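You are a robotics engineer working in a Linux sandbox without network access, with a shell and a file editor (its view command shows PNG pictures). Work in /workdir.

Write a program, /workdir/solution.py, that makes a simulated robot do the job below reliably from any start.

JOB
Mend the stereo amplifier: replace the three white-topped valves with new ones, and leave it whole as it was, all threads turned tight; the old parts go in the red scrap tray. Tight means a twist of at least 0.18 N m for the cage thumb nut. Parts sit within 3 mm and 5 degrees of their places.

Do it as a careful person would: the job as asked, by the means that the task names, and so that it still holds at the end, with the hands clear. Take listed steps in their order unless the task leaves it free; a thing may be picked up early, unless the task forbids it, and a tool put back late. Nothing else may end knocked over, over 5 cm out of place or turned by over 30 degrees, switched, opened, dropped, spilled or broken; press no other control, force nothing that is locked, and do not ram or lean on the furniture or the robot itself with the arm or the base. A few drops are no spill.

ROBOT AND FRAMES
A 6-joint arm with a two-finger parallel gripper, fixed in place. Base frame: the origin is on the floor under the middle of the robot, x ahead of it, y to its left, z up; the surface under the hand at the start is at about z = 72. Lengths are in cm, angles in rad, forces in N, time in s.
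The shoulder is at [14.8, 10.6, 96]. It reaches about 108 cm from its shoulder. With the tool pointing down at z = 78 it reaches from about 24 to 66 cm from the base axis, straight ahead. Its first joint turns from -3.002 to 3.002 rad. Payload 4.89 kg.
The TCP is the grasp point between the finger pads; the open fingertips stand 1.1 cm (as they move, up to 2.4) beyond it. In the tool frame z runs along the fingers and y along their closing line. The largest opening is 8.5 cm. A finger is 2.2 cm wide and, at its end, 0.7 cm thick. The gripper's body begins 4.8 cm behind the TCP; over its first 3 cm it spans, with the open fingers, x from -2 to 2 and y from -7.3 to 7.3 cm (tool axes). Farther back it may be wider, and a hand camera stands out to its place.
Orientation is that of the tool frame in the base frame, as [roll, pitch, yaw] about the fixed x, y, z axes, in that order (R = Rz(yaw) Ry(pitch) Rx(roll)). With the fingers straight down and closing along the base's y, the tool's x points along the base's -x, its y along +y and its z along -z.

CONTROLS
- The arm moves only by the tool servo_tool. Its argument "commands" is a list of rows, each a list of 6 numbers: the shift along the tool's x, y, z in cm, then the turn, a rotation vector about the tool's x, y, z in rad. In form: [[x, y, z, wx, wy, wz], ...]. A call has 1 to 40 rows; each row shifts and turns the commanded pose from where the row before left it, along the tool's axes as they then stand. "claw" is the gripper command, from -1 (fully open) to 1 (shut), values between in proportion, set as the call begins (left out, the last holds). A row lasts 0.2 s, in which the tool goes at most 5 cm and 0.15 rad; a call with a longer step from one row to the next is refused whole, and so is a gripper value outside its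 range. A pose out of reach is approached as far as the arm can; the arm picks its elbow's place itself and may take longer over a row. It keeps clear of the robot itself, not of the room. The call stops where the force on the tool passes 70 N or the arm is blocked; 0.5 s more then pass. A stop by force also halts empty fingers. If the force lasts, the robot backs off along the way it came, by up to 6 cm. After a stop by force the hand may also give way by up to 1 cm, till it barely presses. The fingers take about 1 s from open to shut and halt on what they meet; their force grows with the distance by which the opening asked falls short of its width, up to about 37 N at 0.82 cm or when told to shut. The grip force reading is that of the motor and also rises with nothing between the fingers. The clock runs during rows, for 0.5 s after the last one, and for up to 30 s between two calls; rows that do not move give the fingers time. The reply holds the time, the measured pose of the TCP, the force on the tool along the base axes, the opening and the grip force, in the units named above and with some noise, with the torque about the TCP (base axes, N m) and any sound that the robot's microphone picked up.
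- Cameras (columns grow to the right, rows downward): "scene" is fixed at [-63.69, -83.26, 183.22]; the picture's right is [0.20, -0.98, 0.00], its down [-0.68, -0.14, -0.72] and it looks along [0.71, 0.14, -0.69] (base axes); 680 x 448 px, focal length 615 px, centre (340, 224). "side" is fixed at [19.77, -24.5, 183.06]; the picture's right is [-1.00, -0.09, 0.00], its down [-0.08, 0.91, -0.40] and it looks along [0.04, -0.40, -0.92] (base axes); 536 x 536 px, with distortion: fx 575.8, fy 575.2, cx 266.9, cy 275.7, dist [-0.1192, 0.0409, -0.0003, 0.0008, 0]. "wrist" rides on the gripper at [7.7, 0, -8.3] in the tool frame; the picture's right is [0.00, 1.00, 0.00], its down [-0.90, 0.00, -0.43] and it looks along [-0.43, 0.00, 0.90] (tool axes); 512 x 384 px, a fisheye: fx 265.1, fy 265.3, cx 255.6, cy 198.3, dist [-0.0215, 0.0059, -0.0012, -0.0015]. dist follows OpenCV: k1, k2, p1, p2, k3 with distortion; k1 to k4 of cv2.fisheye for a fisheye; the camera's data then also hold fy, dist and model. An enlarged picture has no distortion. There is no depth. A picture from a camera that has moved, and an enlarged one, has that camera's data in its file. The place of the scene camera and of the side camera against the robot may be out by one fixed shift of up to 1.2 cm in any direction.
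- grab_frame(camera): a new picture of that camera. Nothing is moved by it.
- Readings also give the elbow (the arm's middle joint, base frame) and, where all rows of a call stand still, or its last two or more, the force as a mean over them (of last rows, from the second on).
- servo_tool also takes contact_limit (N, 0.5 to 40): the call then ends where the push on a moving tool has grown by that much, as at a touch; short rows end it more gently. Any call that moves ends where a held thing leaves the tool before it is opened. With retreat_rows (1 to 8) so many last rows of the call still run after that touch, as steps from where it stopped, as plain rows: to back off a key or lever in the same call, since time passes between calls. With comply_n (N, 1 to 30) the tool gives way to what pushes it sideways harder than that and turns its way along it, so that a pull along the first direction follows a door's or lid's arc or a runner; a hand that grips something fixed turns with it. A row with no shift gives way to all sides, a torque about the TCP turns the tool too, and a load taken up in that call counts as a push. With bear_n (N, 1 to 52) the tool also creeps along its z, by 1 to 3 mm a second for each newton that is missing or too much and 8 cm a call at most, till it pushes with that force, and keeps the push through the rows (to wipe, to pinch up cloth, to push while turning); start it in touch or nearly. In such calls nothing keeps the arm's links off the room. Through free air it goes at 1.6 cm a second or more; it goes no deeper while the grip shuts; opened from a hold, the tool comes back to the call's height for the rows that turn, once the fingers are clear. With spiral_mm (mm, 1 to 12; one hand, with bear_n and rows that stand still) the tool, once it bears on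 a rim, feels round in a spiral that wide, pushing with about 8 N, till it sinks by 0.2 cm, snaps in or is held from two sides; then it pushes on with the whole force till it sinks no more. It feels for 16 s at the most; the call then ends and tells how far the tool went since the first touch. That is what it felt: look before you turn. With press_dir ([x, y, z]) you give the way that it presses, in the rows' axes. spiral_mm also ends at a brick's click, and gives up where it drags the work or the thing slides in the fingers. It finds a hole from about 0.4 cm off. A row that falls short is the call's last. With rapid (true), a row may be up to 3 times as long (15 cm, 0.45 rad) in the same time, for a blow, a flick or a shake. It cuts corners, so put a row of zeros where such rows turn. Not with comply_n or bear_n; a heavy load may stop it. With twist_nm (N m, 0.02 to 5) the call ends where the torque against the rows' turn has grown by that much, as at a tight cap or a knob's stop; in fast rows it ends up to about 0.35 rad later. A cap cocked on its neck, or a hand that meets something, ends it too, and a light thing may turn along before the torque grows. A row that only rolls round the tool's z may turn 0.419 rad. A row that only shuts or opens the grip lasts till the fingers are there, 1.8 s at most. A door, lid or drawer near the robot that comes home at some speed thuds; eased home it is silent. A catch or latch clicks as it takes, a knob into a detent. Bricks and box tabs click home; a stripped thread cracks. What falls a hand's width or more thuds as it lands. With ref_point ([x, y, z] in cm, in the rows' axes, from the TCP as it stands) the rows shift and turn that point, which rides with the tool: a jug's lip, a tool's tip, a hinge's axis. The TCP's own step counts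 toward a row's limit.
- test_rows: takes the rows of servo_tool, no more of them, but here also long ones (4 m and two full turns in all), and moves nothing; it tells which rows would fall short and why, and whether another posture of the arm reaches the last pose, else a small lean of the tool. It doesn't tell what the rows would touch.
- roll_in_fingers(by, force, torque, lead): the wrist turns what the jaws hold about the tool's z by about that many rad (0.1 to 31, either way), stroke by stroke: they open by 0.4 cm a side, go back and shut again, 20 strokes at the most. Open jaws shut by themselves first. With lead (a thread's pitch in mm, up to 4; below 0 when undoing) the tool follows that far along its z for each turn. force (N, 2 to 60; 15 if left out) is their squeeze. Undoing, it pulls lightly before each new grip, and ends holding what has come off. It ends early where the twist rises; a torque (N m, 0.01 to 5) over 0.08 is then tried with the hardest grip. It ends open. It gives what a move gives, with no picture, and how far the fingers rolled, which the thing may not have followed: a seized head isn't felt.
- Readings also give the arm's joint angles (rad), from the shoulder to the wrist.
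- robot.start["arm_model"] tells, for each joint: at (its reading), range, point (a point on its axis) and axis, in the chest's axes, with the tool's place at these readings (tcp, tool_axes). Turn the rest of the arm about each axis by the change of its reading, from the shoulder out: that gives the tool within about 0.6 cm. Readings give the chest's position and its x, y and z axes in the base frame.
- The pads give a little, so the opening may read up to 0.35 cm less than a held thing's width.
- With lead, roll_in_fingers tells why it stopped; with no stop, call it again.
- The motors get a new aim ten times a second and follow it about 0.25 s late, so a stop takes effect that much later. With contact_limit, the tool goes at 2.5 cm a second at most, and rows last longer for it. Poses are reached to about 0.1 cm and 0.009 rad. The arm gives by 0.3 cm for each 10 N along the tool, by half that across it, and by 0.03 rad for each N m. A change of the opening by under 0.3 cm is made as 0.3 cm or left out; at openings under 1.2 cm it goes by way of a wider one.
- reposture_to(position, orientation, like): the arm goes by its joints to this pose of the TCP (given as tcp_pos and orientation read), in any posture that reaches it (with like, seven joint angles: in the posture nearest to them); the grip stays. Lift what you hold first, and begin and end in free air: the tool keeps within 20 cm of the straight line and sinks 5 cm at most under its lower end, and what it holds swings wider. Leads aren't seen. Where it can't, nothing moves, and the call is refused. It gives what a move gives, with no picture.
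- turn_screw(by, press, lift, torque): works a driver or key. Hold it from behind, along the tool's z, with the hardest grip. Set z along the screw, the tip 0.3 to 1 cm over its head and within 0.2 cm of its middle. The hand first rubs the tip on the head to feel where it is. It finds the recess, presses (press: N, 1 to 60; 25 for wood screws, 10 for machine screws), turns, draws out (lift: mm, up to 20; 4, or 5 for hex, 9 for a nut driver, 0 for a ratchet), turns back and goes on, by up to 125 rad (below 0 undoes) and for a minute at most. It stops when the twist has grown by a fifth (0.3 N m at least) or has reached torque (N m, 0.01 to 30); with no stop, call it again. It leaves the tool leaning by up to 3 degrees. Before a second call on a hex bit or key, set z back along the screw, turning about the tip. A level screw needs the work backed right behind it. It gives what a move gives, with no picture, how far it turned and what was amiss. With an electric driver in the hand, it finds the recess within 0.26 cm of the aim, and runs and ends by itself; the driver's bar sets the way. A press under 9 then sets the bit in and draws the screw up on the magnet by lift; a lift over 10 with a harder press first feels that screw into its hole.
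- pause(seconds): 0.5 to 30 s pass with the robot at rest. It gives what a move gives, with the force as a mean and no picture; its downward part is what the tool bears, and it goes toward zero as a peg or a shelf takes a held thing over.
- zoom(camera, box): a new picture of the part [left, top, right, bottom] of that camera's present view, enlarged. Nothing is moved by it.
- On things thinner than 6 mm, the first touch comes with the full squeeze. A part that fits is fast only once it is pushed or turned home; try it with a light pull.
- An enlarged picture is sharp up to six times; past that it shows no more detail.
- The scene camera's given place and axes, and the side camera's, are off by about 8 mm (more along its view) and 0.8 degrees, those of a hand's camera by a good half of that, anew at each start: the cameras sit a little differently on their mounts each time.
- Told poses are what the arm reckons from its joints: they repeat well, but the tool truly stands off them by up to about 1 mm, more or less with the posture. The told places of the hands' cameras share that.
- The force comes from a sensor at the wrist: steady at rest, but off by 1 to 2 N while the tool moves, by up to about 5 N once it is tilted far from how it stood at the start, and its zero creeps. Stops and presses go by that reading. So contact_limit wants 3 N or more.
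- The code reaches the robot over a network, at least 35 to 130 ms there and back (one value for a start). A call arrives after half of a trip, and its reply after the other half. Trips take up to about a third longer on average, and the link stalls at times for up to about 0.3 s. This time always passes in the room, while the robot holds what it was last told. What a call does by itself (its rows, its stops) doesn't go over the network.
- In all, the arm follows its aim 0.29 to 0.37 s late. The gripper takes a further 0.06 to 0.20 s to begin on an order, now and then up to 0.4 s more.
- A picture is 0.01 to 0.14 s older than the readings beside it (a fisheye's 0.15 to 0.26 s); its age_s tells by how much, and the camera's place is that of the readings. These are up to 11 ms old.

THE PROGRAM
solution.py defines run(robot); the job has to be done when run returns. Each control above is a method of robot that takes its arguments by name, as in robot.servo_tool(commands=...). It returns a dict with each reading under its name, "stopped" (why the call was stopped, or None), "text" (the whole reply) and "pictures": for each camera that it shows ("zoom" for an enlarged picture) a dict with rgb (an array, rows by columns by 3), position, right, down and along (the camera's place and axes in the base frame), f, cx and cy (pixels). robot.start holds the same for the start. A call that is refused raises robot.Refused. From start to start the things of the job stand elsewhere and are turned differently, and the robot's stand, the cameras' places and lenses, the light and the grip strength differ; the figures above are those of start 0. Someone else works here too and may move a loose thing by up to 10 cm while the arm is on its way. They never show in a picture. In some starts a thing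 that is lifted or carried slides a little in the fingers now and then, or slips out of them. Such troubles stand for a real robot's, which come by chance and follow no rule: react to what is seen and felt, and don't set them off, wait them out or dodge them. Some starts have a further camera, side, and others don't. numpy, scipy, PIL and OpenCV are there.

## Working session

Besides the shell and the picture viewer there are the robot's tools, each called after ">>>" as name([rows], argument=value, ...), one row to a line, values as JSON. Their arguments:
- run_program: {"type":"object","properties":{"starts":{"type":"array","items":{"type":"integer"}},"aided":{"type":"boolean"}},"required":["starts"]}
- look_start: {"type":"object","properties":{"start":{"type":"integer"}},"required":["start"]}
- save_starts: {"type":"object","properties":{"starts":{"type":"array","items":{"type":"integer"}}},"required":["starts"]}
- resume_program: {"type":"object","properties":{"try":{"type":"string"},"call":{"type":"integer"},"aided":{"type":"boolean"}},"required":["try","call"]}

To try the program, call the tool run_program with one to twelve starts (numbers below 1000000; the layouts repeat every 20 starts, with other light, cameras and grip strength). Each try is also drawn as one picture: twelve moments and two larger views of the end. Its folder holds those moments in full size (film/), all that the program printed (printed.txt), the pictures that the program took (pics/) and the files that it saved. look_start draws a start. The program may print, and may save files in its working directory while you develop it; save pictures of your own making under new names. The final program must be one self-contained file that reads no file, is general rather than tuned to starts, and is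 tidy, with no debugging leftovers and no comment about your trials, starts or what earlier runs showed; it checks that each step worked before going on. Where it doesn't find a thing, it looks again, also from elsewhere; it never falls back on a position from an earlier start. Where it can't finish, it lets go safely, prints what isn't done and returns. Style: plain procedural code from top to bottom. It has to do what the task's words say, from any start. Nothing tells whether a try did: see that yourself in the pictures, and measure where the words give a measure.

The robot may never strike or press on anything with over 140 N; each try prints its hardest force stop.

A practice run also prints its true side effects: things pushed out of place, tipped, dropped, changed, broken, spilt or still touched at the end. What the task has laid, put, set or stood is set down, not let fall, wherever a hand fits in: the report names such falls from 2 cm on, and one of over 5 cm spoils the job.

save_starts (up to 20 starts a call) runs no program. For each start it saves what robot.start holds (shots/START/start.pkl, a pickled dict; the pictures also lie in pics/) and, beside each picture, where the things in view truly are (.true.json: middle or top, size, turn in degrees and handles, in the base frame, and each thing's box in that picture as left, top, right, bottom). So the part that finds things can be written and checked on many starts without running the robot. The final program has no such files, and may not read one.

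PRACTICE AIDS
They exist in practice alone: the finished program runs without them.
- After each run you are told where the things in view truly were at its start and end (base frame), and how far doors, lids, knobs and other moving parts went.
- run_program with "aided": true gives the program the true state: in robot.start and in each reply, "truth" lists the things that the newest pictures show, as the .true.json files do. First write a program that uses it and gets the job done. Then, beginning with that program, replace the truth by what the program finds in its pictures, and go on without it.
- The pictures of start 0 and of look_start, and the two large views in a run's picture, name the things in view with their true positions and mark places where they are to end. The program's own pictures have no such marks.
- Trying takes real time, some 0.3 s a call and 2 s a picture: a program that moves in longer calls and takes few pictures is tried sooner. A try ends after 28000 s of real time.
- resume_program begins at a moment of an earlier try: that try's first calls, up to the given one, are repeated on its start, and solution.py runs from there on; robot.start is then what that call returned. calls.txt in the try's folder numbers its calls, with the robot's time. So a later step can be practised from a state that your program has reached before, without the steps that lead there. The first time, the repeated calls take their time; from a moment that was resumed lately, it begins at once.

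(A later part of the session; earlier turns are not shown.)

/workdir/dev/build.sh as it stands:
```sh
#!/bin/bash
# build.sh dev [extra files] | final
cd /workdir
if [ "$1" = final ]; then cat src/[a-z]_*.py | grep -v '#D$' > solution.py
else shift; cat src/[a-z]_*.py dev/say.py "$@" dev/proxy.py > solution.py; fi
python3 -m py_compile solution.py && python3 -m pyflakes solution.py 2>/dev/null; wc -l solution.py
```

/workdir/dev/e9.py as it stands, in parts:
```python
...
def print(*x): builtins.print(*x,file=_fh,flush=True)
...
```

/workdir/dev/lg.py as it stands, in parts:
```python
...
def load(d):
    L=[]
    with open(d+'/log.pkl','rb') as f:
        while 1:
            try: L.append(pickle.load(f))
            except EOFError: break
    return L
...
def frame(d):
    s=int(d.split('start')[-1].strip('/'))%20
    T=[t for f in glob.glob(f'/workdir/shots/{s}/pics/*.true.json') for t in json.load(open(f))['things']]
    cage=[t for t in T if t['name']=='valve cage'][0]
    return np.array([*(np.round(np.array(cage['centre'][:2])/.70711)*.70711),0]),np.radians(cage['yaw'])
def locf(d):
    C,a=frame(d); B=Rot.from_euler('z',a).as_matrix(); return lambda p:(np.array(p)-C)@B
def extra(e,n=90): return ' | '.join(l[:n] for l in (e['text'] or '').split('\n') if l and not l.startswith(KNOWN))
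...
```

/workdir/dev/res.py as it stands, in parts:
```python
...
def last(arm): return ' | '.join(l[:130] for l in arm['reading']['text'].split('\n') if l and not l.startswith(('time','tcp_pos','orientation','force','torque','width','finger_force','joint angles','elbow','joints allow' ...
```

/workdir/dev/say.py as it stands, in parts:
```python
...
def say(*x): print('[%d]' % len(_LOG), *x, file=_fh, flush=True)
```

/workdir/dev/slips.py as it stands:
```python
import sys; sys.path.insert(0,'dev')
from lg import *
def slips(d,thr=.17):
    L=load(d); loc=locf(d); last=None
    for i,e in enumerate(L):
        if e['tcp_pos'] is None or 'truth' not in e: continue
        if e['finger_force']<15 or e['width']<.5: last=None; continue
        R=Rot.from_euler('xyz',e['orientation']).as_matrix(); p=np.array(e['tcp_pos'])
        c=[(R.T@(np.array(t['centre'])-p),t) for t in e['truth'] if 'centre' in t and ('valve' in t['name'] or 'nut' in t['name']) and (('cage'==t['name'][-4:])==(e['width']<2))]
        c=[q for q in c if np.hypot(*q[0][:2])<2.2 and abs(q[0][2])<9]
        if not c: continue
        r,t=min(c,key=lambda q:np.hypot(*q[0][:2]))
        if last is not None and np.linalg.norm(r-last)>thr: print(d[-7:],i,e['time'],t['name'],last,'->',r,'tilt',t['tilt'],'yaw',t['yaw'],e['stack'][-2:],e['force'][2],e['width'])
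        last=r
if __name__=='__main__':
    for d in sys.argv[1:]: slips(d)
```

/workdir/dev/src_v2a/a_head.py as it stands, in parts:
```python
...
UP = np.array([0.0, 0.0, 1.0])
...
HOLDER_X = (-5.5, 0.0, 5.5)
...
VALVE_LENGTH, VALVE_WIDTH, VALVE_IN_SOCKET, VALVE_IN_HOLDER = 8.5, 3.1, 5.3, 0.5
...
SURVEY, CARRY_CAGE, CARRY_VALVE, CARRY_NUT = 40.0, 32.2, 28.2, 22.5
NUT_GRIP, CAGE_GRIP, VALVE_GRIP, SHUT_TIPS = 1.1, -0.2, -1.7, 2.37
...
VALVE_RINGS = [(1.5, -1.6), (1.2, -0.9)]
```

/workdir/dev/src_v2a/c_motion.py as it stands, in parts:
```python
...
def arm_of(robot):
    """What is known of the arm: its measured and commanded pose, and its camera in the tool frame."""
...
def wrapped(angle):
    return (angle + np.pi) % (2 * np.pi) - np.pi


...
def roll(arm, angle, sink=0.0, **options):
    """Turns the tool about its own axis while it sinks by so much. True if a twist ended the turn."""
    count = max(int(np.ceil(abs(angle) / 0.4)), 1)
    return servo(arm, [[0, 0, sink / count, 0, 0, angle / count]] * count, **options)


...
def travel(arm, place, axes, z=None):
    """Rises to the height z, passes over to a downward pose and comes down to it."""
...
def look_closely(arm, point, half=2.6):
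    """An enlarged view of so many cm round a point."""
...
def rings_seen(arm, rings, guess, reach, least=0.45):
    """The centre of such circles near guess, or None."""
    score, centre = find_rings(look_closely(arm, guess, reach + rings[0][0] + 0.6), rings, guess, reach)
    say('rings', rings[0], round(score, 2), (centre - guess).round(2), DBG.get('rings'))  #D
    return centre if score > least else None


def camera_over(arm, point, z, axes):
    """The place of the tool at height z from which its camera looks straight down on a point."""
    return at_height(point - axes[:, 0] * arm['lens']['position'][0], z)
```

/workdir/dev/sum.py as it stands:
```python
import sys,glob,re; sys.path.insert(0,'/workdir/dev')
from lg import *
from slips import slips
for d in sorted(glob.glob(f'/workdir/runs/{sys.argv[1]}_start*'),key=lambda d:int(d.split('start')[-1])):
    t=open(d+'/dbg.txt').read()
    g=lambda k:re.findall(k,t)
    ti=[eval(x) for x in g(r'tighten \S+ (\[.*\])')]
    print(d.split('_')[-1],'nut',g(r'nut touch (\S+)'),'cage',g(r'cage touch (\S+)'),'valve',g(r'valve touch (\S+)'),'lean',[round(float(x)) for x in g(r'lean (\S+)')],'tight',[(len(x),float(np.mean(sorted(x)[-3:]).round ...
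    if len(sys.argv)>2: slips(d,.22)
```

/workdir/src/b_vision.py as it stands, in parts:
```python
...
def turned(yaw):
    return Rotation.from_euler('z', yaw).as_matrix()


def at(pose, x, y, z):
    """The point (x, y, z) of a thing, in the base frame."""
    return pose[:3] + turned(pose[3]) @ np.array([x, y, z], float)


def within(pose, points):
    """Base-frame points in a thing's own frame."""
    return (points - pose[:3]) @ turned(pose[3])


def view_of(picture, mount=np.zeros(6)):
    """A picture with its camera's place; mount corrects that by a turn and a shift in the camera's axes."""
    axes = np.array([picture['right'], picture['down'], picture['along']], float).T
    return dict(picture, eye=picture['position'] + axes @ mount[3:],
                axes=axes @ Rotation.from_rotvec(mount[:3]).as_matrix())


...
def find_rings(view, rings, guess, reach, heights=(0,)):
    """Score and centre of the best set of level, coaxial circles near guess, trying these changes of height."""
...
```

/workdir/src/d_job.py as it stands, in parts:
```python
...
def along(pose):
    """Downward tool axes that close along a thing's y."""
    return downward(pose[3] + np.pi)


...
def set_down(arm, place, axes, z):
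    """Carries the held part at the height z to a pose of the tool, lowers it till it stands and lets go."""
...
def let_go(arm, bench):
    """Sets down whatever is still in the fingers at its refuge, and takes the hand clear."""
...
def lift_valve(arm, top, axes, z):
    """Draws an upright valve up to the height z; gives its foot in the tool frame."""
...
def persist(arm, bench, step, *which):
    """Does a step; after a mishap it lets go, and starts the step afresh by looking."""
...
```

```bash
cd /workdir && cat src/[a-z]_*.py | grep -v '#D$' | cmp - solution.py && echo "solution.py == final build" && cp solution.py dev/solution_run024.py; ls runs/024_start106 runs/024_start106/film; ls runs/024_start106/pics | wc -l; head -c 1500 runs/024_start106/calls.txt; echo; cat runs/024_start106/printed.txt
```

```text
solution.py == final build
runs/024_start106:
calls.txt
film
film.png
pics
printed.txt
solution.py

runs/024_start106/film:
00_0s.png
01_37s.png
02_88s.png
03_128s.png
04_189s.png
05_267s.png
06_421s.png
07_582s.png
08_724s.png
09_846s.png
10_1042s.png
11_1167s.png
106
1 1.3 s test_rows
2 2.8 s servo_tool
3 4.4 s servo_tool
4 5.9 s servo_tool
5 7.4 s servo_tool
6 9.8 s servo_tool
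7 9.9 s grab_frame
8 12.3 s servo_tool
9 12.5 s zoom
10 12.6 s zoom
11 15.1 s servo_tool
12 15.2 s zoom
13 17.0 s servo_tool
14 18.5 s servo_tool
15 18.6 s zoom
16 21.6 s servo_tool
17 22.9 s servo_tool
18 23.0 s zoom
19 25.4 s servo_tool
20 25.5 s zoom
21 28.2 s servo_tool
22 29.6 s servo_tool
23 29.7 s zoom
24 31.0 s servo_tool
25 32.8 s servo_tool
26 34.3 s servo_tool
27 34.4 s zoom
28 36.5 s servo_tool
29 39.4 s servo_tool
30 41.5 s servo_tool
31 44.5 s servo_tool
32 46.9 s servo_tool
33 47.0 s test_rows
34 48.7 s servo_tool
35 48.9 s grab_frame
36 49.0 s test_rows
37 51.3 s servo_tool
38 51.4 s grab_frame
39 51.6 s test_rows
40 54.9 s servo_tool
41 55.0 s grab_frame
42 55.7 s test_rows
43 55.9 s test_rows
44 56.0 s test_rows
45 57.7 s servo_tool
46 59.9 s servo_tool
47 61.2 s servo_tool
48 61.3 s zoom
49 63.9 s servo_tool
50 67.0 s servo_tool
51 68.5 s servo_tool
52 72.3 s servo_tool
53 73.6 s servo_tool
54 77.4 s servo_tool
55 78.7 s servo_tool
56 82.4 s servo_tool
57 83.8 s servo_tool
58 87.5 s servo_tool
59 89.0 s servo_tool
60 93.7 s servo_tool
61 95.7 s servo_tool
62 99.5 s servo_tool
63 100.8 s servo_tool
64 104.6 s servo_tool
65 105.9 s servo_tool
66 109.6 s servo_tool
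67 111.2 s servo_tool
68 114.9 s servo_tool
69 116.0 s servo_tool
70 119.8 s servo_tool
71 121.3 s servo_tool
72 125.1 s servo_tool
73 126.6 s servo_tool
74 127.9 s servo_tool
75 129.1 s 
The three valves are replaced and the amplifier is closed.
```

View /workdir/runs/024_start106/film.png

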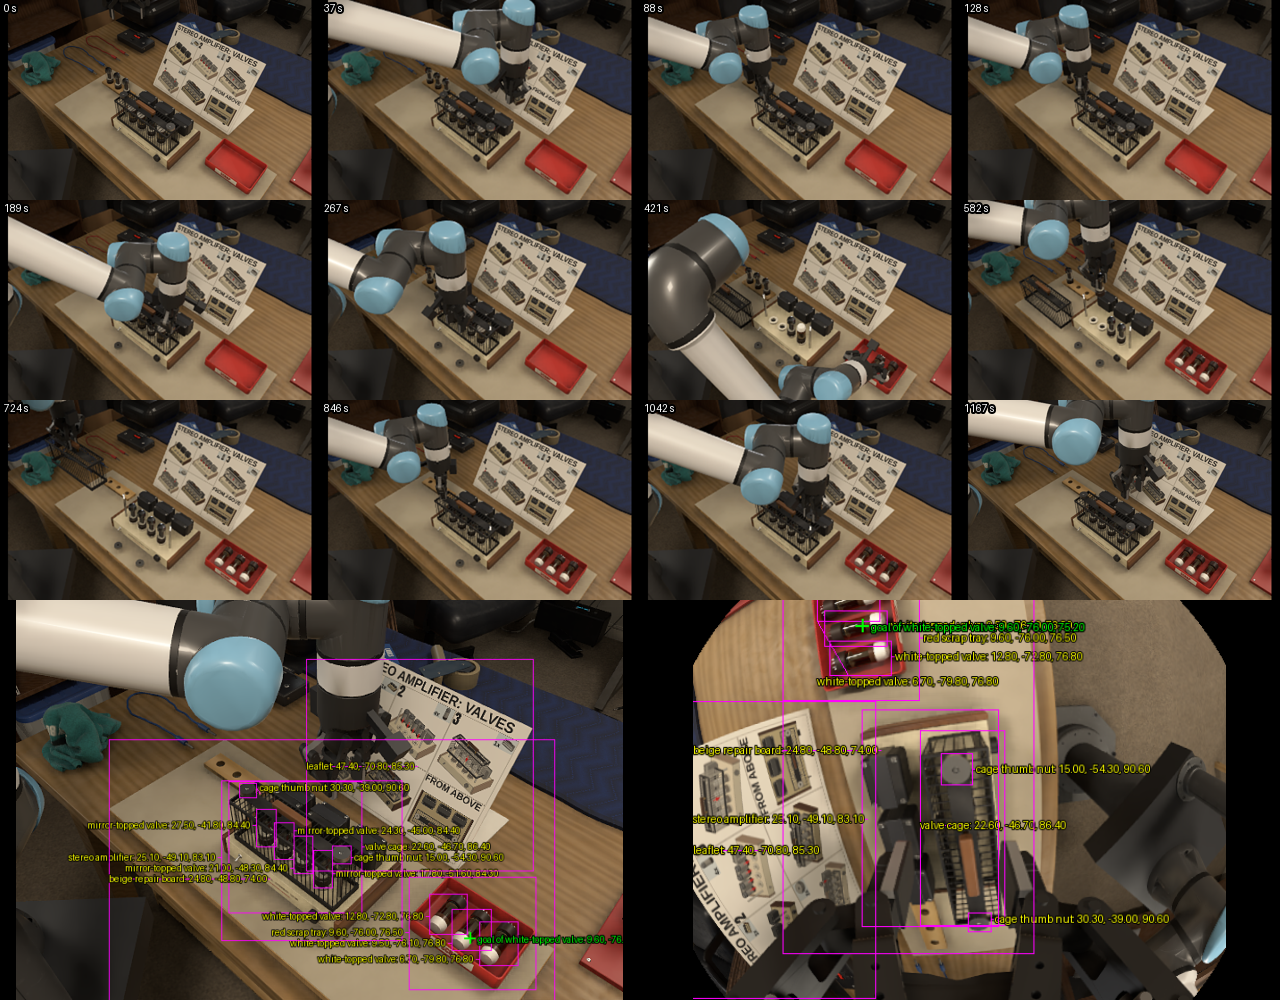

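```bash
cd /workdir && cat > dev/vyaw.py <<'EOF'
import sys,glob; sys.path.insert(0,'dev')
from lg import *
for d in sorted(sum((glob.glob(f'runs/{r}_start*') for r in sys.argv[1:]),[])):
    try: L=load(d)
    except Exception: continue
    loc=locf(d); a=np.degrees(frame(d)[1]); last={}
    for i,e in enumerate(L):
        for t in e.get('truth') or []:
            if 'mirror' in t['name']:
                p=loc(t['centre'])
                if abs(p[1])<.5 and p[2]<84.6 and abs(p[0])<8: last[round(float(p[0])/2.3)]=(round(float((t['yaw']-a+180)%360-180)),t.get('tilt'))
    t=open(d+'/dbg.txt').read()
    print(d[5:],sorted(last.items()),'spirals',t.count('spiral'),'mishaps',t.count('MISHAP'))
EOF
python3 dev/vyaw.py 016 020 021
```

```text
016_start21 [(-1, (2, 1)), (1, (0, 0)), (3, (11, 1))] spirals 7 mishaps 6
016_start22 [(1, (0, 0))] spirals 0 mishaps 4
016_start23 [(-1, (8, 0)), (1, (0, 0)), (3, (1, 3))] spirals 7 mishaps 4
016_start25 [(-3, (4, 0)), (-1, (4, 0)), (1, (0, 0)), (3, (15, 0))] spirals 15 mishaps 2
016_start27 [(-3, (1, 1)), (-1, (2, 0)), (1, (0, 0)), (3, (3, 1))] spirals 9 mishaps 1
016_start28 [(-3, (2, 0)), (-1, (1, 4)), (1, (0, 0)), (3, (2, 2))] spirals 10 mishaps 0
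016_start31 [(-3, (1, 2)), (-1, (2, 1)), (1, (0, 0)), (3, (2, 2))] spirals 9 mishaps 0
016_start32 [(1, (0, 0))] spirals 0 mishaps 1
016_start35 [(-3, (4, 1)), (-1, (4, 2)), (1, (0, 0)), (3, (3, 0))] spirals 10 mishaps 0
016_start37 [(-3, (1, 0)), (-1, (2, 0)), (1, (0, 0)), (3, (3, 0))] spirals 7 mishaps 4
016_start38 [(-3, (15, 1)), (-1, (2, 2)), (1, (0, 0)), (3, (14, 1))] spirals 7 mishaps 0
016_start39 [(1, (0, 0))] spirals 0 mishaps 4
020_start21 [(-3, (0, 0)), (-1, (0, 0)), (1, (0, 0)), (3, (0, 0))] spirals 1 mishaps 5
020_start22 [(-3, (0, 0)), (-1, (0, 0)), (1, (0, 0)), (3, (0, 0))] spirals 1 mishaps 6
020_start32 [(-3, (0, 0)), (-1, (0, 0)), (1, (0, 0)), (3, (0, 0))] spirals 1 mishaps 5
020_start39 [(-3, (0, 0)), (-1, (0, 0)), (1, (0, 0)), (3, (1, 2))] spirals 2 mishaps 9
020_start40 [(-3, (0, 1)), (-1, (0, 0)), (1, (0, 0)), (3, (0, 0))] spirals 0 mishaps 5
020_start41 [(-3, (0, 0)), (-1, (0, 0)), (1, (0, 0)), (3, (0, 0))] spirals 0 mishaps 5
020_start43 [(-3, (0, 0)), (-1, (0, 0)), (1, (0, 0)), (3, (0, 0))] spirals 2 mishaps 8
020_start44 [(-3, (0, 0)), (-1, (0, 0)), (1, (0, 0)), (3, (0, 2))] spirals 3 mishaps 1
020_start46 [(-3, (0, 0)), (-1, (0, 0)), (1, (0, 0)), (3, (0, 0))] spirals 0 mishaps 6
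020_start49 [(-3, (0, 0)), (-1, (11, 0)), (1, (0, 0)), (3, (0, 3))] spirals 1 mishaps 5
020_start50 [(-3, (0, 0)), (-1, (0, 0)), (1, (0, 0)), (3, (0, 0))] spirals 1 mishaps 8
020_start53 [(-3, (0, 0)), (-1, (0, 0)), (1, (0, 0)), (3, (0, 0))] spirals 1 mishaps 8
021_start22 [(-3, (0, 0)), (-1, (0, 0)), (1, (0, 0)), (3, (0, 0))] spirals 2 mishaps 1
021_start42 [(-3, (0, 0)), (-1, (0, 0)), (1, (0, 0)), (3, (0, 2))] spirals 3 mishaps 0
021_start43 [(-3, (9, 0)), (-1, (0, 0)), (1, (0, 0)), (3, (0, 0))] spirals 2 mishaps 0
021_start45 [(-3, (0, 0)), (-1, (0, 0)), (1, (0, 0)), (3, (0, 0))] spirals 2 mishaps 1
021_start47 [(-3, (0, 0)), (-1, (9, 0)), (1, (0, 0)), (3, (0, 0))] spirals 2 mishaps 0
021_start48 [(-3, (0, 0)), (-1, (0, 0)), (1, (0, 0)), (3, (0, 0))] spirals 2 mishaps 0
021_start51 [(-3, (0, 0)), (-1, (5, 0)), (1, (0, 0)), (3, (0, 0))] spirals 2 mishaps 0
021_start52 [(-3, (0, 0)), (-1, (0, 0)), (1, (0, 0)), (3, (0, 0))] spirals 2 mishaps 0
021_start54 [(-3, (0, 0)), (-1, (0, 0)), (1, (0, 0)), (3, (11, 0))] spirals 2 mishaps 0
021_start55 [(-3, (0, 0)), (-1, (0, 0)), (1, (0, 0)), (3, (0, 3))] spirals 3 mishaps 0
021_start56 [(-3, (0, 0)), (-1, (0, 0)), (1, (0, 0)), (3, (7, 2))] spirals 3 mishaps 0
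021_start57 [(-3, (0, 0)), (-1, (0, 0)), (1, (0, 0)), (3, (0, 0))] spirals 2 mishaps 0
```

```bash
cd /workdir && for s in 100 106 109 110 102; do echo "== $s"; awk '{c=substr($4,1,1); if($4=="servo_tool")c="."; printf "%s",c} END{print ""}' runs/024_start$s/calls.txt | fold -w 200; done; ls runs/024_start109/pics | tr '\n' ' '
```

```text
== 100
t........g.zz.z..z..z.z..z...z.....t.gt.gt.gttt...z...........................................z..........................................z.z...............z.z.z.z.z.........t....g......t.z..z.........
t....g......t.z..z........t....g......t.z..z..z................................z..z...............................z..z................................z.z......z....................zt..zt....z...z.....
...........................................................zt..zt....z...z................................................................
== 106
t.....g.zz.z..z..z.z..z...z.....t.gt.gt.gttt...z...........................................z..........................................z.z...............z.z.z.z.z........tt....g......t.z..z........tt..
..g......t.z..z.........tt....g......t.z..z..z................................z..z...............................z..z................................z.z......z...................zt..zt....z...........
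t..zt....z...z...............................................................................zt..ztttt....z...........t..zt....z...z.............................................................
== 109
t....g.zz.z..z..z.z..z...z.....t.gt.gt.gttt...z............................................z..........................................z.z...............z.z.z.z.z.........t....g......t.z..z.........t..
..g......t.z..z.........t....g......t.z..z..z...............................z..z...............................z..z.................................z.z......z....................zt..zt....z...........
t..zt....z..z..................................................................zt..zt....z...z...........................................................
== 110
t...g.zz.z..z..z.z..z...z.....t.gt.gt.gttt...z...........................................z...........................................z.z...............z.z.z.z.z.........t....g......t.z..z.........t...
.g......t.z..z........t....g......t.z..z..z...............................z..z..................................................z..z.................................z.z......z....................zt..z
t....z...........t..zt....z..z..................................................................................zt..zt....z...........t..zt....z...z....................................................
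...........................
== 102
t........g.zz.z..z..z.z..z...z.....t.gt.gt.gttt...z...........................................z..........................................z.z...............z.z.z.z.z........t....g......t.z..z.........t
....g......t.z..z.........t....g......t.z..z..z...............................z..z...............................z..z................................z.z......z....................zt..zt....z..........
.t..zt....z...z...........................................................................................zt..zt....z...........t..zt....z..z...........................................................
......
000_scene.json 000_scene.png 000_side.json 000_side.png 000_wrist.json 000_wrist.png 007_wrist.json 007_wrist.png 009_zoom.json 009_zoom.png 010_zoom.json 010_zoom.png 013_zoom.json 013_zoom.png 016_zoom.json 016_zoom.png 020_zoom.json 020_zoom.png 022_zoom.json 022_zoom.png 026_zoom.json 026_zoom.png 031_zoom.json 031_zoom.png 041_wrist.json 041_wrist.png 044_wrist.json 044_wrist.png 048_wrist.json 048_wrist.png 056_zoom.json 056_zoom.png 115_zoom.json 115_zoom.png 167_zoom.json 167_zoom.png 169_zoom.json 169_zoom.png 188_zoom.json 188_zoom.png 190_zoom.json 190_zoom.png 192_zoom.json 192_zoom.png 194_zoom.json 194_zoom.png 196_zoom.json 196_zoom.png 213_wrist.json 213_wrist.png 223_zoom.json 223_zoom.png 226_zoom.json 226_zoom.png 242_wrist.json 242_wrist.png 252_zoom.json 252_zoom.png 255_zoom.json 255_zoom.png 272_wrist.json 272_wrist.png 281_zoom.json 281_zoom.png 285_zoom.json 285_zoom.png 288_zoom.json 288_zoom.png 322_zoom.json 322_zoom.png 325_zoom.json 325_zoom.png 359_zoom.json 359_zoom.png 362_zoom.json 362_zoom.png 398_zoom.json 398_zoom.png 400_zoom.json 400_zoom.png 408_zoom.json 408_zoom.png 430_zoom.json 430_zoom.png 434_zoom.json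 434_zoom.png 440_zoom.json 440_zoom.png 456_zoom.json 456_zoom.png 462_zoom.json 462_zoom.png 465_zoom.json 465_zoom.png 535_zoom.json 535_zoom.png 539_zoom.json 539_zoom.png 546_zoom.json 546_zoom.png 550_zoom.json 550_zoom.png 
```

```bash
cd /workdir && cat > dev/vyaw2.py <<'EOF'
import sys,glob; sys.path.insert(0,'dev')
from lg import *
d=sys.argv[1]; L=load(d); loc=locf(d); a=np.degrees(frame(d)[1]); prev=None
for i,e in enumerate(L):
    if not any('fit_valve' in s for s in e['stack']): continue
    ts=[t for t in e.get('truth') or [] if 'mirror' in t['name']]
    cur=sorted((round(float((t['yaw']-a+180)%360-180)),t.get('tilt'),tuple(loc(t['centre']).round(2).tolist())) for t in ts if (t['yaw']-a)%360 or t.get('tilt'))
    key=[c[:2] for c in cur]
    if key!=prev and e['tcp_pos'] is not None:
        print(i,e['time'],loc(e['tcp_pos']),'yaw',round(np.degrees(e['orientation'][2])-a,1),'F',e['force'],'Tz',e['torque'][2],'w',e['width'],'<'.join(s.split(':')[0] for s in e['stack'][-4:-1]),cur,extra(e,40)); prev=key
EOF
for s in 43 47 54 51 55; do echo == $s; python3 dev/vyaw2.py runs/021_start$s; done; cat dev/proxy.py
```

```text
== 43
240 481.8 [ 23.99  -0.18 102.97] yaw 180.0 F [-0.2, 0.6, -0.4] Tz 0.01 w 4.37 travel<find_new_valve<fit_valve [] 
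287 565.8 [-29.04  11.53  82.17] yaw 179.9 F [0.1, 1.0, 1.1] Tz 0.01 w 3.07 grip<lift_valve<fit_valve [(0, 1, (-29.0, 11.5, 79.6))] 
291 576.7 [-2.31 -0.04 92.91] yaw 179.9 F [0.2, 0.4, 0.3] Tz 0.04 w 3.07 go<travel<fit_valve [] 
323 637.7 [ -6.94  -0.07 103.07] yaw 180.0 F [0.8, 0.1, 0.0] Tz -0.01 w 3.03 go<travel<fit_valve [(8, 0, (-6.94, -0.1, 100.5))] 
330 653.0 [-6.92  0.01 87.47] yaw 180.0 F [0.2, 3.0, 11.6] Tz 0.02 w 3.03 servo<push_home<fit_valve [(9, 0, (-6.87, -0.03, 84.9))] 
== 47
239 484.6 [ 24.1    0.04 103.  ] yaw 180.3 F [0.1, 0.6, 0.2] Tz 0.0 w 4.35 travel<find_new_valve<fit_valve [] 
251 503.8 [-23.57  11.62  82.17] yaw 180.0 F [-0.8, -0.4, 0.6] Tz 0.0 w 3.07 grip<lift_valve<fit_valve [(0, 1, (-23.51, 11.66, 79.6))] 
265 537.4 [ 6.85  0.06 87.65] yaw 180.0 F [-0.1, 0.3, 1.3] Tz 0.01 w 3.07 go<feel_down<fit_valve [] stopped in row 13: the force on the tool
268 541.9 [ 6.87  0.08 87.51] yaw 180.0 F [-0.7, 2.2, 11.2] Tz 0.02 w 3.07 servo<push_home<fit_valve [(0, 1, (6.9, 0.06, 84.9))] 
272 547.9 [ 6.84  0.05 86.95] yaw 180.0 F [-1.3, 4.2, 15.2] Tz 0.02 w 3.07 servo<push_home<fit_valve [] heard: snap
287 571.0 [-28.99  11.66  82.11] yaw 180.0 F [-0.4, -0.1, 1.0] Tz 0.02 w 3.13 grip<lift_valve<fit_valve [(0, 1, (-29.02, 11.66, 79.6))] 
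291 581.8 [-2.26  0.13 92.9 ] yaw 180.0 F [-0.6, -0.2, 0.5] Tz 0.01 w 3.04 go<travel<fit_valve [(9, 0, (-2.22, 0.13, 90.3))] 
323 637.5 [-34.49  11.57  82.14] yaw 180.0 F [0.8, 1.1, 0.9] Tz 0.02 w 3.07 grip<lift_valve<fit_valve [(0, 1, (-34.47, 11.59, 79.6)), (9, 0, (-2.29, 0.06, 84.4))] 
327 648.4 [-6.95  0.15 92.93] yaw 180.0 F [-0.2, -0.2, 1.2] Tz 0.01 w 3.07 go<travel<fit_valve [(9, 0, (-2.29, 0.06, 84.4))] 
330 657.0 [-6.87  0.08 87.72] yaw 180.0 F [0.0, 1.9, 0.5] Tz 0.0 w 3.07 go<feel_down<fit_valve [(0, 1, (-6.89, -0.01, 85.2)), (9, 0, (-2.29, 0.06, 84.4))] stopped in row 19: the force on the tool
331 658.5 [-6.89  0.05 87.62] yaw 180.0 F [0.1, 1.0, 2.2] Tz 0.01 w 3.07 servo<push_home<fit_valve [(9, 0, (-2.29, 0.06, 84.4))] 
== 54
239 476.1 [ 23.91  -0.16 102.99] yaw 180.1 F [-0.2, 0.4, 0.3] Tz 0.01 w 4.31 travel<find_new_valve<fit_valve [] 
252 500.4 [-23.59  11.48 102.97] yaw 179.9 F [0.5, 0.5, -0.3] Tz -0.01 w 3.08 rise<lift_valve<fit_valve [(8, 0, (-23.49, 11.45, 100.4))] 
253 503.3 [  6.83  -0.06 102.99] yaw 179.9 F [0.0, 0.1, 0.3] Tz 0.0 w 3.04 go<travel<fit_valve [(11, 0, (6.85, -0.08, 100.4))] 
297 586.5 [-2.35  0.01 87.23] yaw 179.9 F [-0.2, 3.4, 15.5] Tz 0.0 w 3.08 servo<push_home<fit_valve [(0, 1, (-2.27, -0.01, 84.7)), (11, 0, (6.92, -0.01, 84.4))] 
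298 589.0 [-2.35 -0.   88.4 ] yaw 179.9 F [0.0, 0.3, -0.6] Tz -0.01 w 3.08 <genexpr><go<fit_valve [(11, 0, (6.92, -0.01, 84.4))] 
302 596.4 [-2.35  0.03 87.41] yaw 179.9 F [-0.3, 2.9, 10.7] Tz 0.01 w 3.08 servo<push_home<fit_valve [(0, 1, (-2.27, -0.01, 84.9)), (11, 0, (6.92, -0.01, 84.4))] 
306 602.4 [-2.38  0.01 86.86] yaw 179.9 F [-0.2, 3.3, 14.8] Tz -0.01 w 3.08 servo<push_home<fit_valve [(11, 0, (6.92, -0.01, 84.4))] heard: snap
320 624.5 [-34.55  11.57  82.08] yaw 179.8 F [-0.5, 0.8, 0.7] Tz 0.01 w 3.08 grip<lift_valve<fit_valve [(0, 1, (-34.52, 11.59, 79.6)), (11, 0, (6.92, -0.01, 84.4))] 
327 644.5 [-6.95  0.03 87.48] yaw 179.8 F [0.3, 0.0, 1.2] Tz 0.02 w 3.08 go<feel_down<fit_valve [(11, 0, (6.92, -0.01, 84.4))] stopped in row 22: the force on the tool
329 647.5 [-6.95  0.03 87.43] yaw 179.9 F [-0.5, 1.4, 7.5] Tz 0.01 w 3.08 servo<push_home<fit_valve [(0, 1, (-6.87, 0.06, 84.9)), (11, 0, (6.92, -0.01, 84.4))] 
333 654.5 [-7.03  0.01 88.47] yaw 179.8 F [0.2, 0.1, -0.3] Tz -0.01 w 3.08 <genexpr><go<fit_valve [(11, 0, (6.92, -0.01, 84.4))] 
339 665.0 [-6.97  0.05 87.36] yaw 179.9 F [-0.3, 2.9, 13.0] Tz 0.01 w 3.08 servo<push_home<fit_valve [(0, 1, (-6.87, 0.06, 84.9)), (11, 0, (6.92, -0.01, 84.4))] 
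340 666.5 [-6.95  0.04 87.23] yaw 179.9 F [-0.5, 2.8, 16.0] Tz 0.02 w 3.08 servo<push_home<fit_valve [(11, 0, (6.92, -0.01, 84.4))] 
341 667.9 [-6.97  0.02 87.18] yaw 179.9 F [-1.1, 3.6, 18.9] Tz 0.0 w 3.08 servo<push_home<fit_valve [(0, 1, (-6.87, 0.06, 84.7)), (11, 0, (6.92, -0.01, 84.4))] 
342 669.4 [-6.97  0.01 86.87] yaw 179.8 F [-0.8, 3.7, 16.2] Tz -0.01 w 3.08 servo<push_home<fit_valve [(11, 0, (6.92, -0.01, 84.4))] heard: snap
== 51
243 502.8 [ 24.12  -0.15 103.08] yaw 180.0 F [0.2, 0.1, -0.6] Tz 0.01 w 4.32 travel<find_new_valve<fit_valve [] 
293 598.9 [-29.01  11.48 102.97] yaw 179.9 F [-0.2, -0.9, -0.7] Tz 0.0 w 3.07 rise<lift_valve<fit_valve [(4, 0, (-29.02, 11.48, 100.5))] 
295 603.4 [-2.32 -0.12 92.88] yaw 179.9 F [-0.2, -0.6, -0.4] Tz 0.0 w 3.07 go<travel<fit_valve [(5, 0, (-2.36, -0.05, 90.4))] 
== 55
235 466.1 [ 24.01  -0.06 102.94] yaw 180.2 F [0.6, 0.1, -0.6] Tz -0.04 w 4.31 travel<find_new_valve<fit_valve [] 
247 484.9 [-23.52  11.54  82.18] yaw 180.0 F [0.6, -0.4, 0.1] Tz -0.01 w 3.08 grip<lift_valve<fit_valve [(0, 1, (-23.49, 11.59, 79.6))] 
252 498.7 [ 6.89 -0.03 89.42] yaw 180.0 F [0.9, -0.4, -0.6] Tz -0.03 w 3.08 go<lower<fit_valve [] 
272 543.5 [ 7.03 -0.44 87.28] yaw 180.1 F [1.2, -0.4, -1.0] Tz -0.01 w 3.08 servo<feel_in<fit_valve [(0, 4, (6.92, -0.29, 84.7))] the tool went since the first touch: [-0 | stopped in row 3: it sank and bears agai
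277 550.9 [ 7.01 -0.37 86.99] yaw 180.1 F [-2.6, -0.4, 14.5] Tz -0.01 w 3.08 servo<push_home<fit_valve [(0, 3, (6.99, -0.22, 84.4))] heard: snap


# ---- development wrapper (not part of the final program) ----
import pickle as _pk, traceback as _tb, sys as _sys
_LOG = []
_WORDS = ('valve', 'nut', 'scrap', 'amp', 'tray')
def _keep(name, k, r):
    e = {q: r.get(q) for q in ('time', 'tcp_pos', 'orientation', 'force', 'torque', 'width', 'finger_force', 'joint angles', 'stopped', 'text')}
    e['call'] = name
    e['args'] = {q: (v if q != 'commands' else (len(v), np.round(np.sum(v, 0), 3).tolist())) for q, v in k.items()}
    f = _sys._getframe(2); st = []
    while f is not None and len(st) < 8 and f.f_code.co_name != 'run':
        st.append('%s:%d' % (f.f_code.co_name, f.f_lineno)); f = f.f_back
    e['stack'] = st
    T = r.get('truth')
    if T is not None:
        T = T if isinstance(T, list) else T['things']
        e['truth'] = [{q: t[q] for q in t if q != 'box'} for t in T if any(w in t['name'] for w in _WORDS)]
    e['pics'] = {c: {q: v for q, v in p.items() if q != 'rgb'} for c, p in (r.get('pictures') or {}).items()}
    _LOG.append(e)
    with open('log.pkl', 'ab') as fh: _pk.dump(e, fh)
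class _Proxy:
    def __init__(s, robot): s._r = robot; s.start = robot.start; s.Refused = robot.Refused
    def __getattr__(s, name):
        f = getattr(s._r, name)
        def g(**k):
            r = f(**k); _keep(name, k, r); return r
        return g
_run = run
def run(robot):
    _keep('start', {}, robot.start)
    _run(_Proxy(robot))
```

```bash
cd /workdir && cat > dev/parkcheck.py <<'EOF'
import sys,json,glob,re; sys.path.insert(0,'.'); sys.path.insert(0,'dev')
import numpy as np, solution as S
from PIL import Image
from lg import frame
for d in sorted(glob.glob('runs/024_start*')):
    C,a=frame(d); amp=np.r_[C[:2],74.8,a]
    calls=[l.split() for l in open(d+'/calls.txt')]
    s=''.join('.' if c[3]=='servo_tool' else c[3][0] for c in calls); out=[]
    for m in re.finditer(r't\.{1,3}zt+\.{3,5}z',s):
        n=m.start()+m.group().index('z')+1
        j=json.load(open(f'{d}/pics/{n:03d}_zoom.json')); 
        pic={k:(np.array(v) if isinstance(v,list) else v) for k,v in j.items()}; pic['rgb']=np.array(Image.open(f'{d}/pics/{n:03d}_zoom.png'))[...,:3]
        v=S.view_of(pic); ray=v['axes']@[(256-v['cx'])/v['f'],(256-v['cy'])/v['f'],1]; g=v['eye']+ray*(76.2-v['eye'][2])/ray[2]
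        sc,top=S.find_rings(v,S.NUT_RINGS,g,2.5); o=S.find_rings(v,S.OVERTURNED_RINGS,top,1.5); boss=S.find_rings(v,S.BOSS_RINGS,o[1],.1)[0]
        out.append((n,round(float(sc),2),S.within(amp,top)[:2].round(1).tolist(),'boss',round(float(boss),2),'detour' if s[m.end():m.end()+9]=='.'*9 else ''))
    print(d[-3:],out)
EOF
python3 dev/parkcheck.py; grep -h '\] place' runs/02[13]_start4[25]/dbg.txt; grep -h '\] place' runs/023_*/dbg.txt | cut -d' ' -f2- | sort | uniq -c
```

```text
[45] place [-29.  -5.   0.]
[46] place [ -5.5 -10.    0. ]
[47] place [  5.5 -10.    0. ]
[41] place [-29.  -5.   0.]
[42] place [ -5.5 -10.    0. ]
[43] place [  5.5 -10.    0. ]
[45] place [-29.  -5.   0.]
[46] place [-5.  -9.5  0. ]
[47] place [ 6.  -9.5  0. ]
[41] place [-29.  -5.   0.]
[42] place [-5.5 -9.5  0. ]
[43] place [  5.5 -10.    0. ]
      1 place [  2. -10.   0.]
      4 place [  5.5 -10.    0. ]
      1 place [ -5.5 -10.    0. ]
      1 place [ 5.  -9.5  0. ]
      2 place [ 5.5 -9.5  0. ]
      2 place [ 6.  -9.5  0. ]
     10 place [-29.  -5.   0.]
      3 place [-5.  -9.5  0. ]
      6 place [-5.5 -9.5  0. ]Traceback (most recent call last):
  File "/workdir/dev/parkcheck.py", line 11, in <module>
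    j=json.load(open(f'{d}/pics/{n:03d}_zoom.json'));
                ~~~~^^^^^^^^^^^^^^^^^^^^^^^^^^^^^^^
FileNotFoundError: [Errno 2] No such file or directory: 'runs/024_start100/pics/385_zoom.json'
```

```bash
cd /workdir && cat dev/mont.py; ls runs/009_start*/ | head -60 | tr '\n' ' '; python3 dev/mont.py /tmp/m1.png 3 512 runs/024_start109/pics/285_zoom.png runs/024_start109/pics/288_zoom.png runs/024_start109/pics/281_zoom.png runs/024_start109/pics/213_wrist.png runs/024_start109/pics/188_zoom.png runs/024_start109/pics/194_zoom.png
```

```text
import sys
from PIL import Image, ImageDraw
out,cols,size=sys.argv[1],int(sys.argv[2]),int(sys.argv[3]); fs=sys.argv[4:]
ims=[Image.open(f).convert('RGB') for f in fs]
ims=[im.resize((size,int(size*im.height/im.width)),Image.LANCZOS) for im in ims]
h=max(im.height for im in ims); rows=(len(ims)+cols-1)//cols
W=Image.new('RGB',(cols*size,rows*h))
for i,im in enumerate(ims):
    ImageDraw.Draw(im).text((3,3),fs[i].split('/')[-1] if len(set(f.split('/')[-1] for f in fs))>1 else fs[i],fill=(255,255,0)); W.paste(im,((i%cols)*size,(i//cols)*h))
W.save(out)
runs/009_start11/: cage0.pkl cage0.png cage1.pkl cage1.png cage2.pkl cage2.png cage3.pkl cage3.png cage4.pkl cage4.png cal0.pkl cal0.png cal1.pkl cal1.png cal2.pkl cal2.png cal3.pkl cal3.png cal4.pkl cal4.png cal5.pkl cal5.png cal6.pkl cal6.png cal7.pkl cal7.png calls.txt dbg.txt f0t.pkl f0t.png f1t.pkl f1t.png f2t.pkl f2t.png film film.png frame.json g0b.pkl g0b.png g0n.pkl g0n.png g0r.pkl g0r.png g0s.pkl g0s.png g1b.pkl g1b.png g1n.pkl g1n.png g1r.pkl g1r.png g1s.pkl g1s.png g2b.pkl g2b.png g2n.pkl g2n.png g2r.pkl g2r.png 
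```

View /tmp/m1.png

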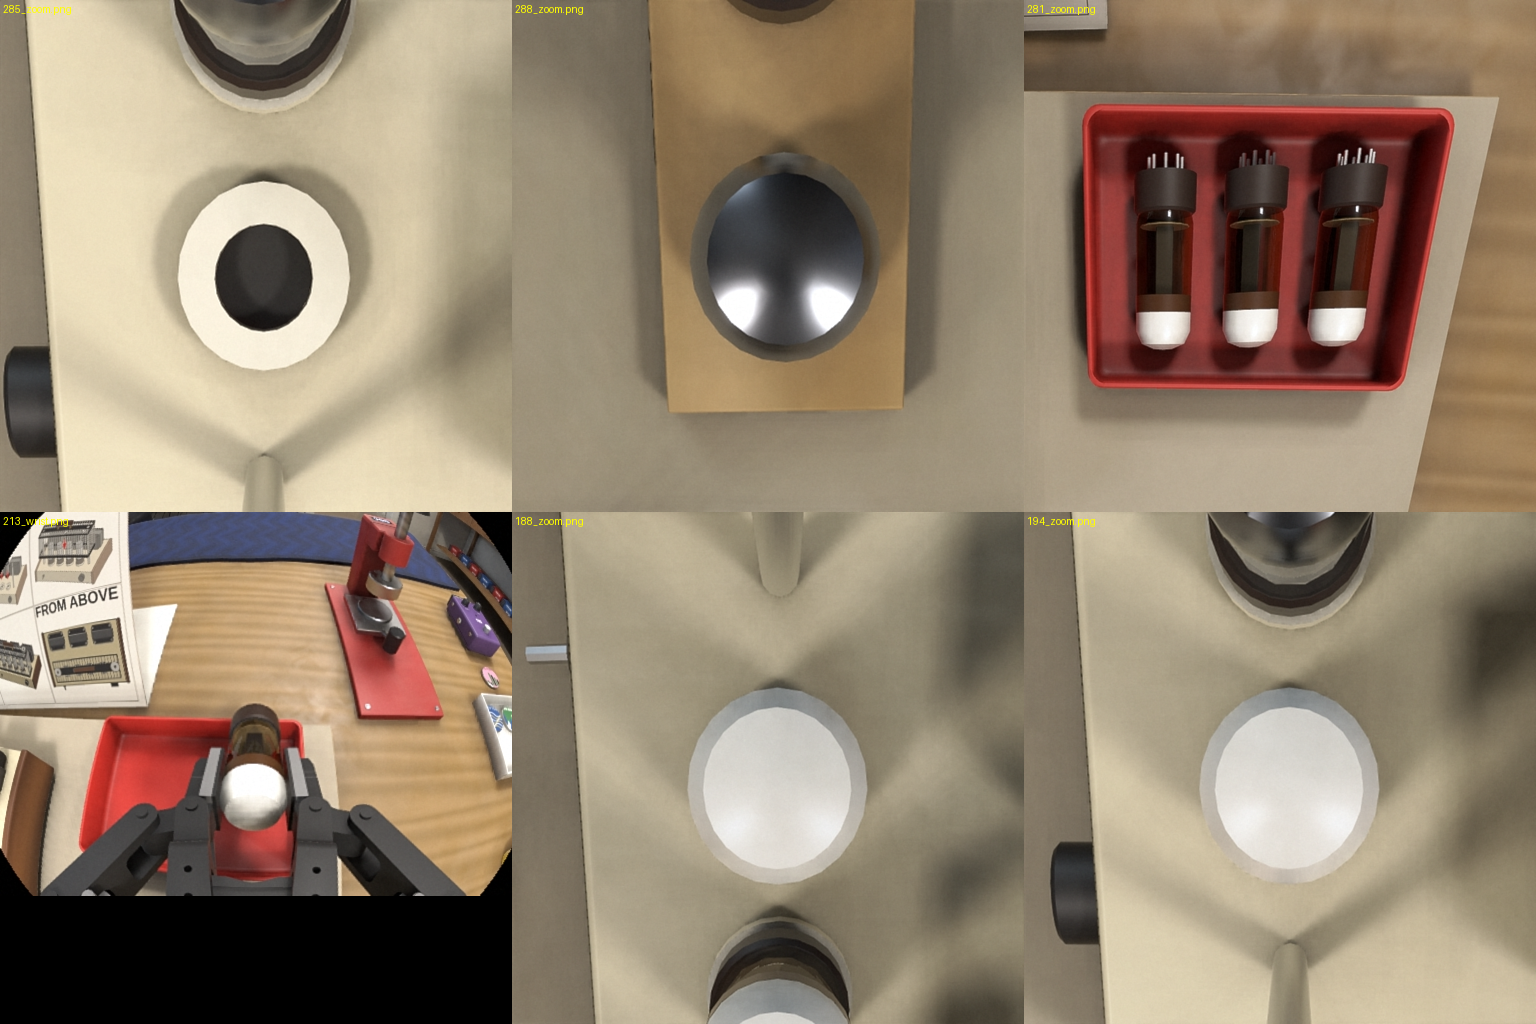

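```bash
cd /workdir && python3 dev/sum.py 021 1 | cut -c1-170 | head -50; cat dev/say.py; cat > dev/e18.py <<'EOF'

def run(robot):
    arm, bench = arm_of(robot), {}
    persist(arm, bench, survey_bench)
    amp, holder = bench['amp'], bench['holder']
    z = amp[2] + CARRY_VALVE
    def yaw_of_held():
        T = robot.grab_frame(camera='wrist')['truth']
        T = T if isinstance(T, list) else T['things']
        t = min((t for t in T if 'mirror' in t['name']), key=lambda t: np.linalg.norm(np.array(t['centre'][:2]) - arm['place'][:2]))
        return round(float(np.degrees(wrapped(np.radians(t['yaw']) - amp[3]))), 1)
    k = int(abs(robot.start['pictures']['wrist']['position'][0]) * 1000) % 3
    for spare, off in zip(HOLDER_X, np.roll([0, 10, -10], k)):
        top = at(holder, spare, 0, VALVE_IN_HOLDER + VALVE_LENGTH)
        travel(arm, camera_over(arm, top, amp[2] + CARRY_NUT - 2, along(holder)), along(holder), amp[2] + CARRY_NUT)
        top = rings_seen(arm, VALVE_RINGS, top, 1)
        axes = turned(np.radians(off)) @ along(amp)
        try:
            lift_valve(arm, top, axes, z)
            out = [(yaw_of_held(), arm['reading']['width'])]
            look_closely(arm, arm['place'] - 2 * UP, 3)
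            for x in (6.9, -29, 6.9, -29):
                travel(arm, at(amp, x, 0, CARRY_VALVE), axes)
                out.append((yaw_of_held(), arm['reading']['width']))
            look_closely(arm, arm['place'] - 2 * UP, 3)
            say('TWIST', off, out)
            set_down(arm, top + VALVE_GRIP * UP, axes, z)
        except Mishap as m:
            say('TWIST', off, 'mishap', m)
            let_go(arm, bench)
EOF
dev/build.sh dev dev/e18.py
```

```text
start22 nut ['0.03', '-0.32'] cage ['0.0'] valve ['0.56', '0.55', '0.59', '0.58', '0.61', '0.6'] lean [57, 57, 57] tight [(15, 0.26), (13, 0.24)] minring 0.23
start22 498 984.9 cage thumb nut [ 0.   -0.02  1.79] -> [0.04 0.   1.43] tilt 0 yaw -120.0 ['fit_nut:902', 'persist:1188'] -0.2 2.69
start42 nut ['0.0', '0.0'] cage ['-0.08'] valve ['0.73', '0.65', '0.63', '0.76', '0.63', '0.64', '0.65'] lean [57, 57, 57] tight [(10, 0.33), (10, 0.37)] minring 0.24
start43 nut ['-0.02', '-0.02'] cage ['0.02'] valve ['0.83', '0.82', '0.68', '0.67', '0.68', '0.69'] lean [57, 57, 57] tight [(19, 0.25), (15, 0.24)] minring 0.33
start45 nut ['0.02', '0.02'] cage ['-0.01'] valve ['0.61', '0.66', '0.66', '0.69', '0.79', '0.78'] lean [57, 57, 57] tight [(14, 0.21), (9, 0.26), (11, 0.36)] minring 0.0
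start47 nut ['-0.01', '0.01'] cage ['0.26'] valve ['0.66', '0.73', '0.68', '0.67', '0.8', '0.66'] lean [57, 57, 57] tight [(12, 0.22), (14, 0.34), (10, 0.28)] minring 0.3
start47 85 154.1 cage thumb nut [-0.03 -0.02  1.2 ] -> [-0.08  0.    0.83] tilt 0 yaw -150.0 ['remove_nut:842', 'persist:1188'] 0.6 2.67
start47 366 741.9 valve cage [-0.06  0.02  6.15] -> [ 0.   -0.04  6.48] tilt 0 yaw -135.0 ['fit_cage:992', 'persist:1188'] -1.9 1.36
start48 nut ['-0.04', '0.15'] cage ['0.02'] valve ['0.61', '0.61', '0.63', '0.59', '0.67', '0.73'] lean [57, 57, 57] tight [(10, 0.35), (13, 0.27)] minring 0.29
start48 478 966.8 cage thumb nut [0.06 0.02 1.96] -> [0.17 0.02 1.75] tilt 0 yaw -144.0 ['fit_nut:904', 'persist:1188'] 9.2 2.72
start51 nut ['-0.02', '-0.05'] cage ['1.18'] valve ['0.79', '0.68', '0.63', '0.62', '0.64', '0.61'] lean [57, 57, 57] tight [(8, 0.05), (14, 0.41), (10, 0.29)] minring 0.
start51 363 745.0 valve cage [0.05 0.   6.17] -> [0.11 0.05 6.69] tilt 0 yaw -135.0 ['fit_cage:985', 'persist:1188'] -2.2 1.34
start51 365 750.3 valve cage [ 0.17 -0.02  6.69] -> [ 0.11 -0.01  7.38] tilt 0 yaw -135.0 ['fit_cage:988', 'persist:1188'] -2.1 1.41
start52 nut ['-0.02', '0.02'] cage ['0.09'] valve ['0.68', '0.72', '0.7', '0.7', '0.82', '0.71'] lean [57, 57, 57] tight [(12, 0.28), (15, 0.24)] minring 0.25
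start54 nut ['-0.01', '-0.01'] cage ['0.01'] valve ['0.83', '0.71', '0.61', '0.66', '0.58', '0.61'] lean [57, 57, 57] tight [(20, 0.27), (10, 0.22), (9, 0.36)] minring 0.
start55 nut ['-0.05', '-0.03'] cage ['0.02'] valve ['0.7', '0.84', '0.7', '0.65', '0.66', '0.7', '0.69'] lean [57, 57, 57] tight [(9, 0.35), (7, 0.36)] minring 0.26
start56 nut ['-0.08', '-0.01'] cage ['0.04'] valve ['0.71', '0.71', '0.72', '0.65', '0.68', '0.7', '0.75'] lean [57, 57, 57] tight [(15, 0.27), (9, 0.2), (9, 0.26)] minri
start56 436 906.7 cage thumb nut [-0.12 -0.09  1.75] -> [0.09 0.11 1.71] tilt 0 yaw -154.0 ['fit_nut:907', 'persist:1188'] 0.0 2.73
start57 nut ['0.0', '-0.02'] cage ['0.05'] valve ['0.81', '0.68', '0.63', '0.68', '0.7', '0.76'] lean [57, 57, 57] tight [(14, 0.41), (13, 0.26)] minring 0.27
start57 450 865.5 cage thumb nut [0.09 0.08 1.68] -> [-0.1  -0.09  1.64] tilt 0 yaw -128.0 ['fit_nut:907', 'persist:1188'] -1.0 2.69
start57 533 1016.7 cage thumb nut [0.17 0.11 1.71] -> [-0.11 -0.14  1.65] tilt 0 yaw -87.0 ['fit_nut:907', 'persist:1188'] -0.1 2.72


import pickle
DBG = {}
_fh = open('dbg.txt', 'a')
def say(*x): print('[%d]' % len(_LOG), *x, file=_fh, flush=True)
1313 solution.py
```

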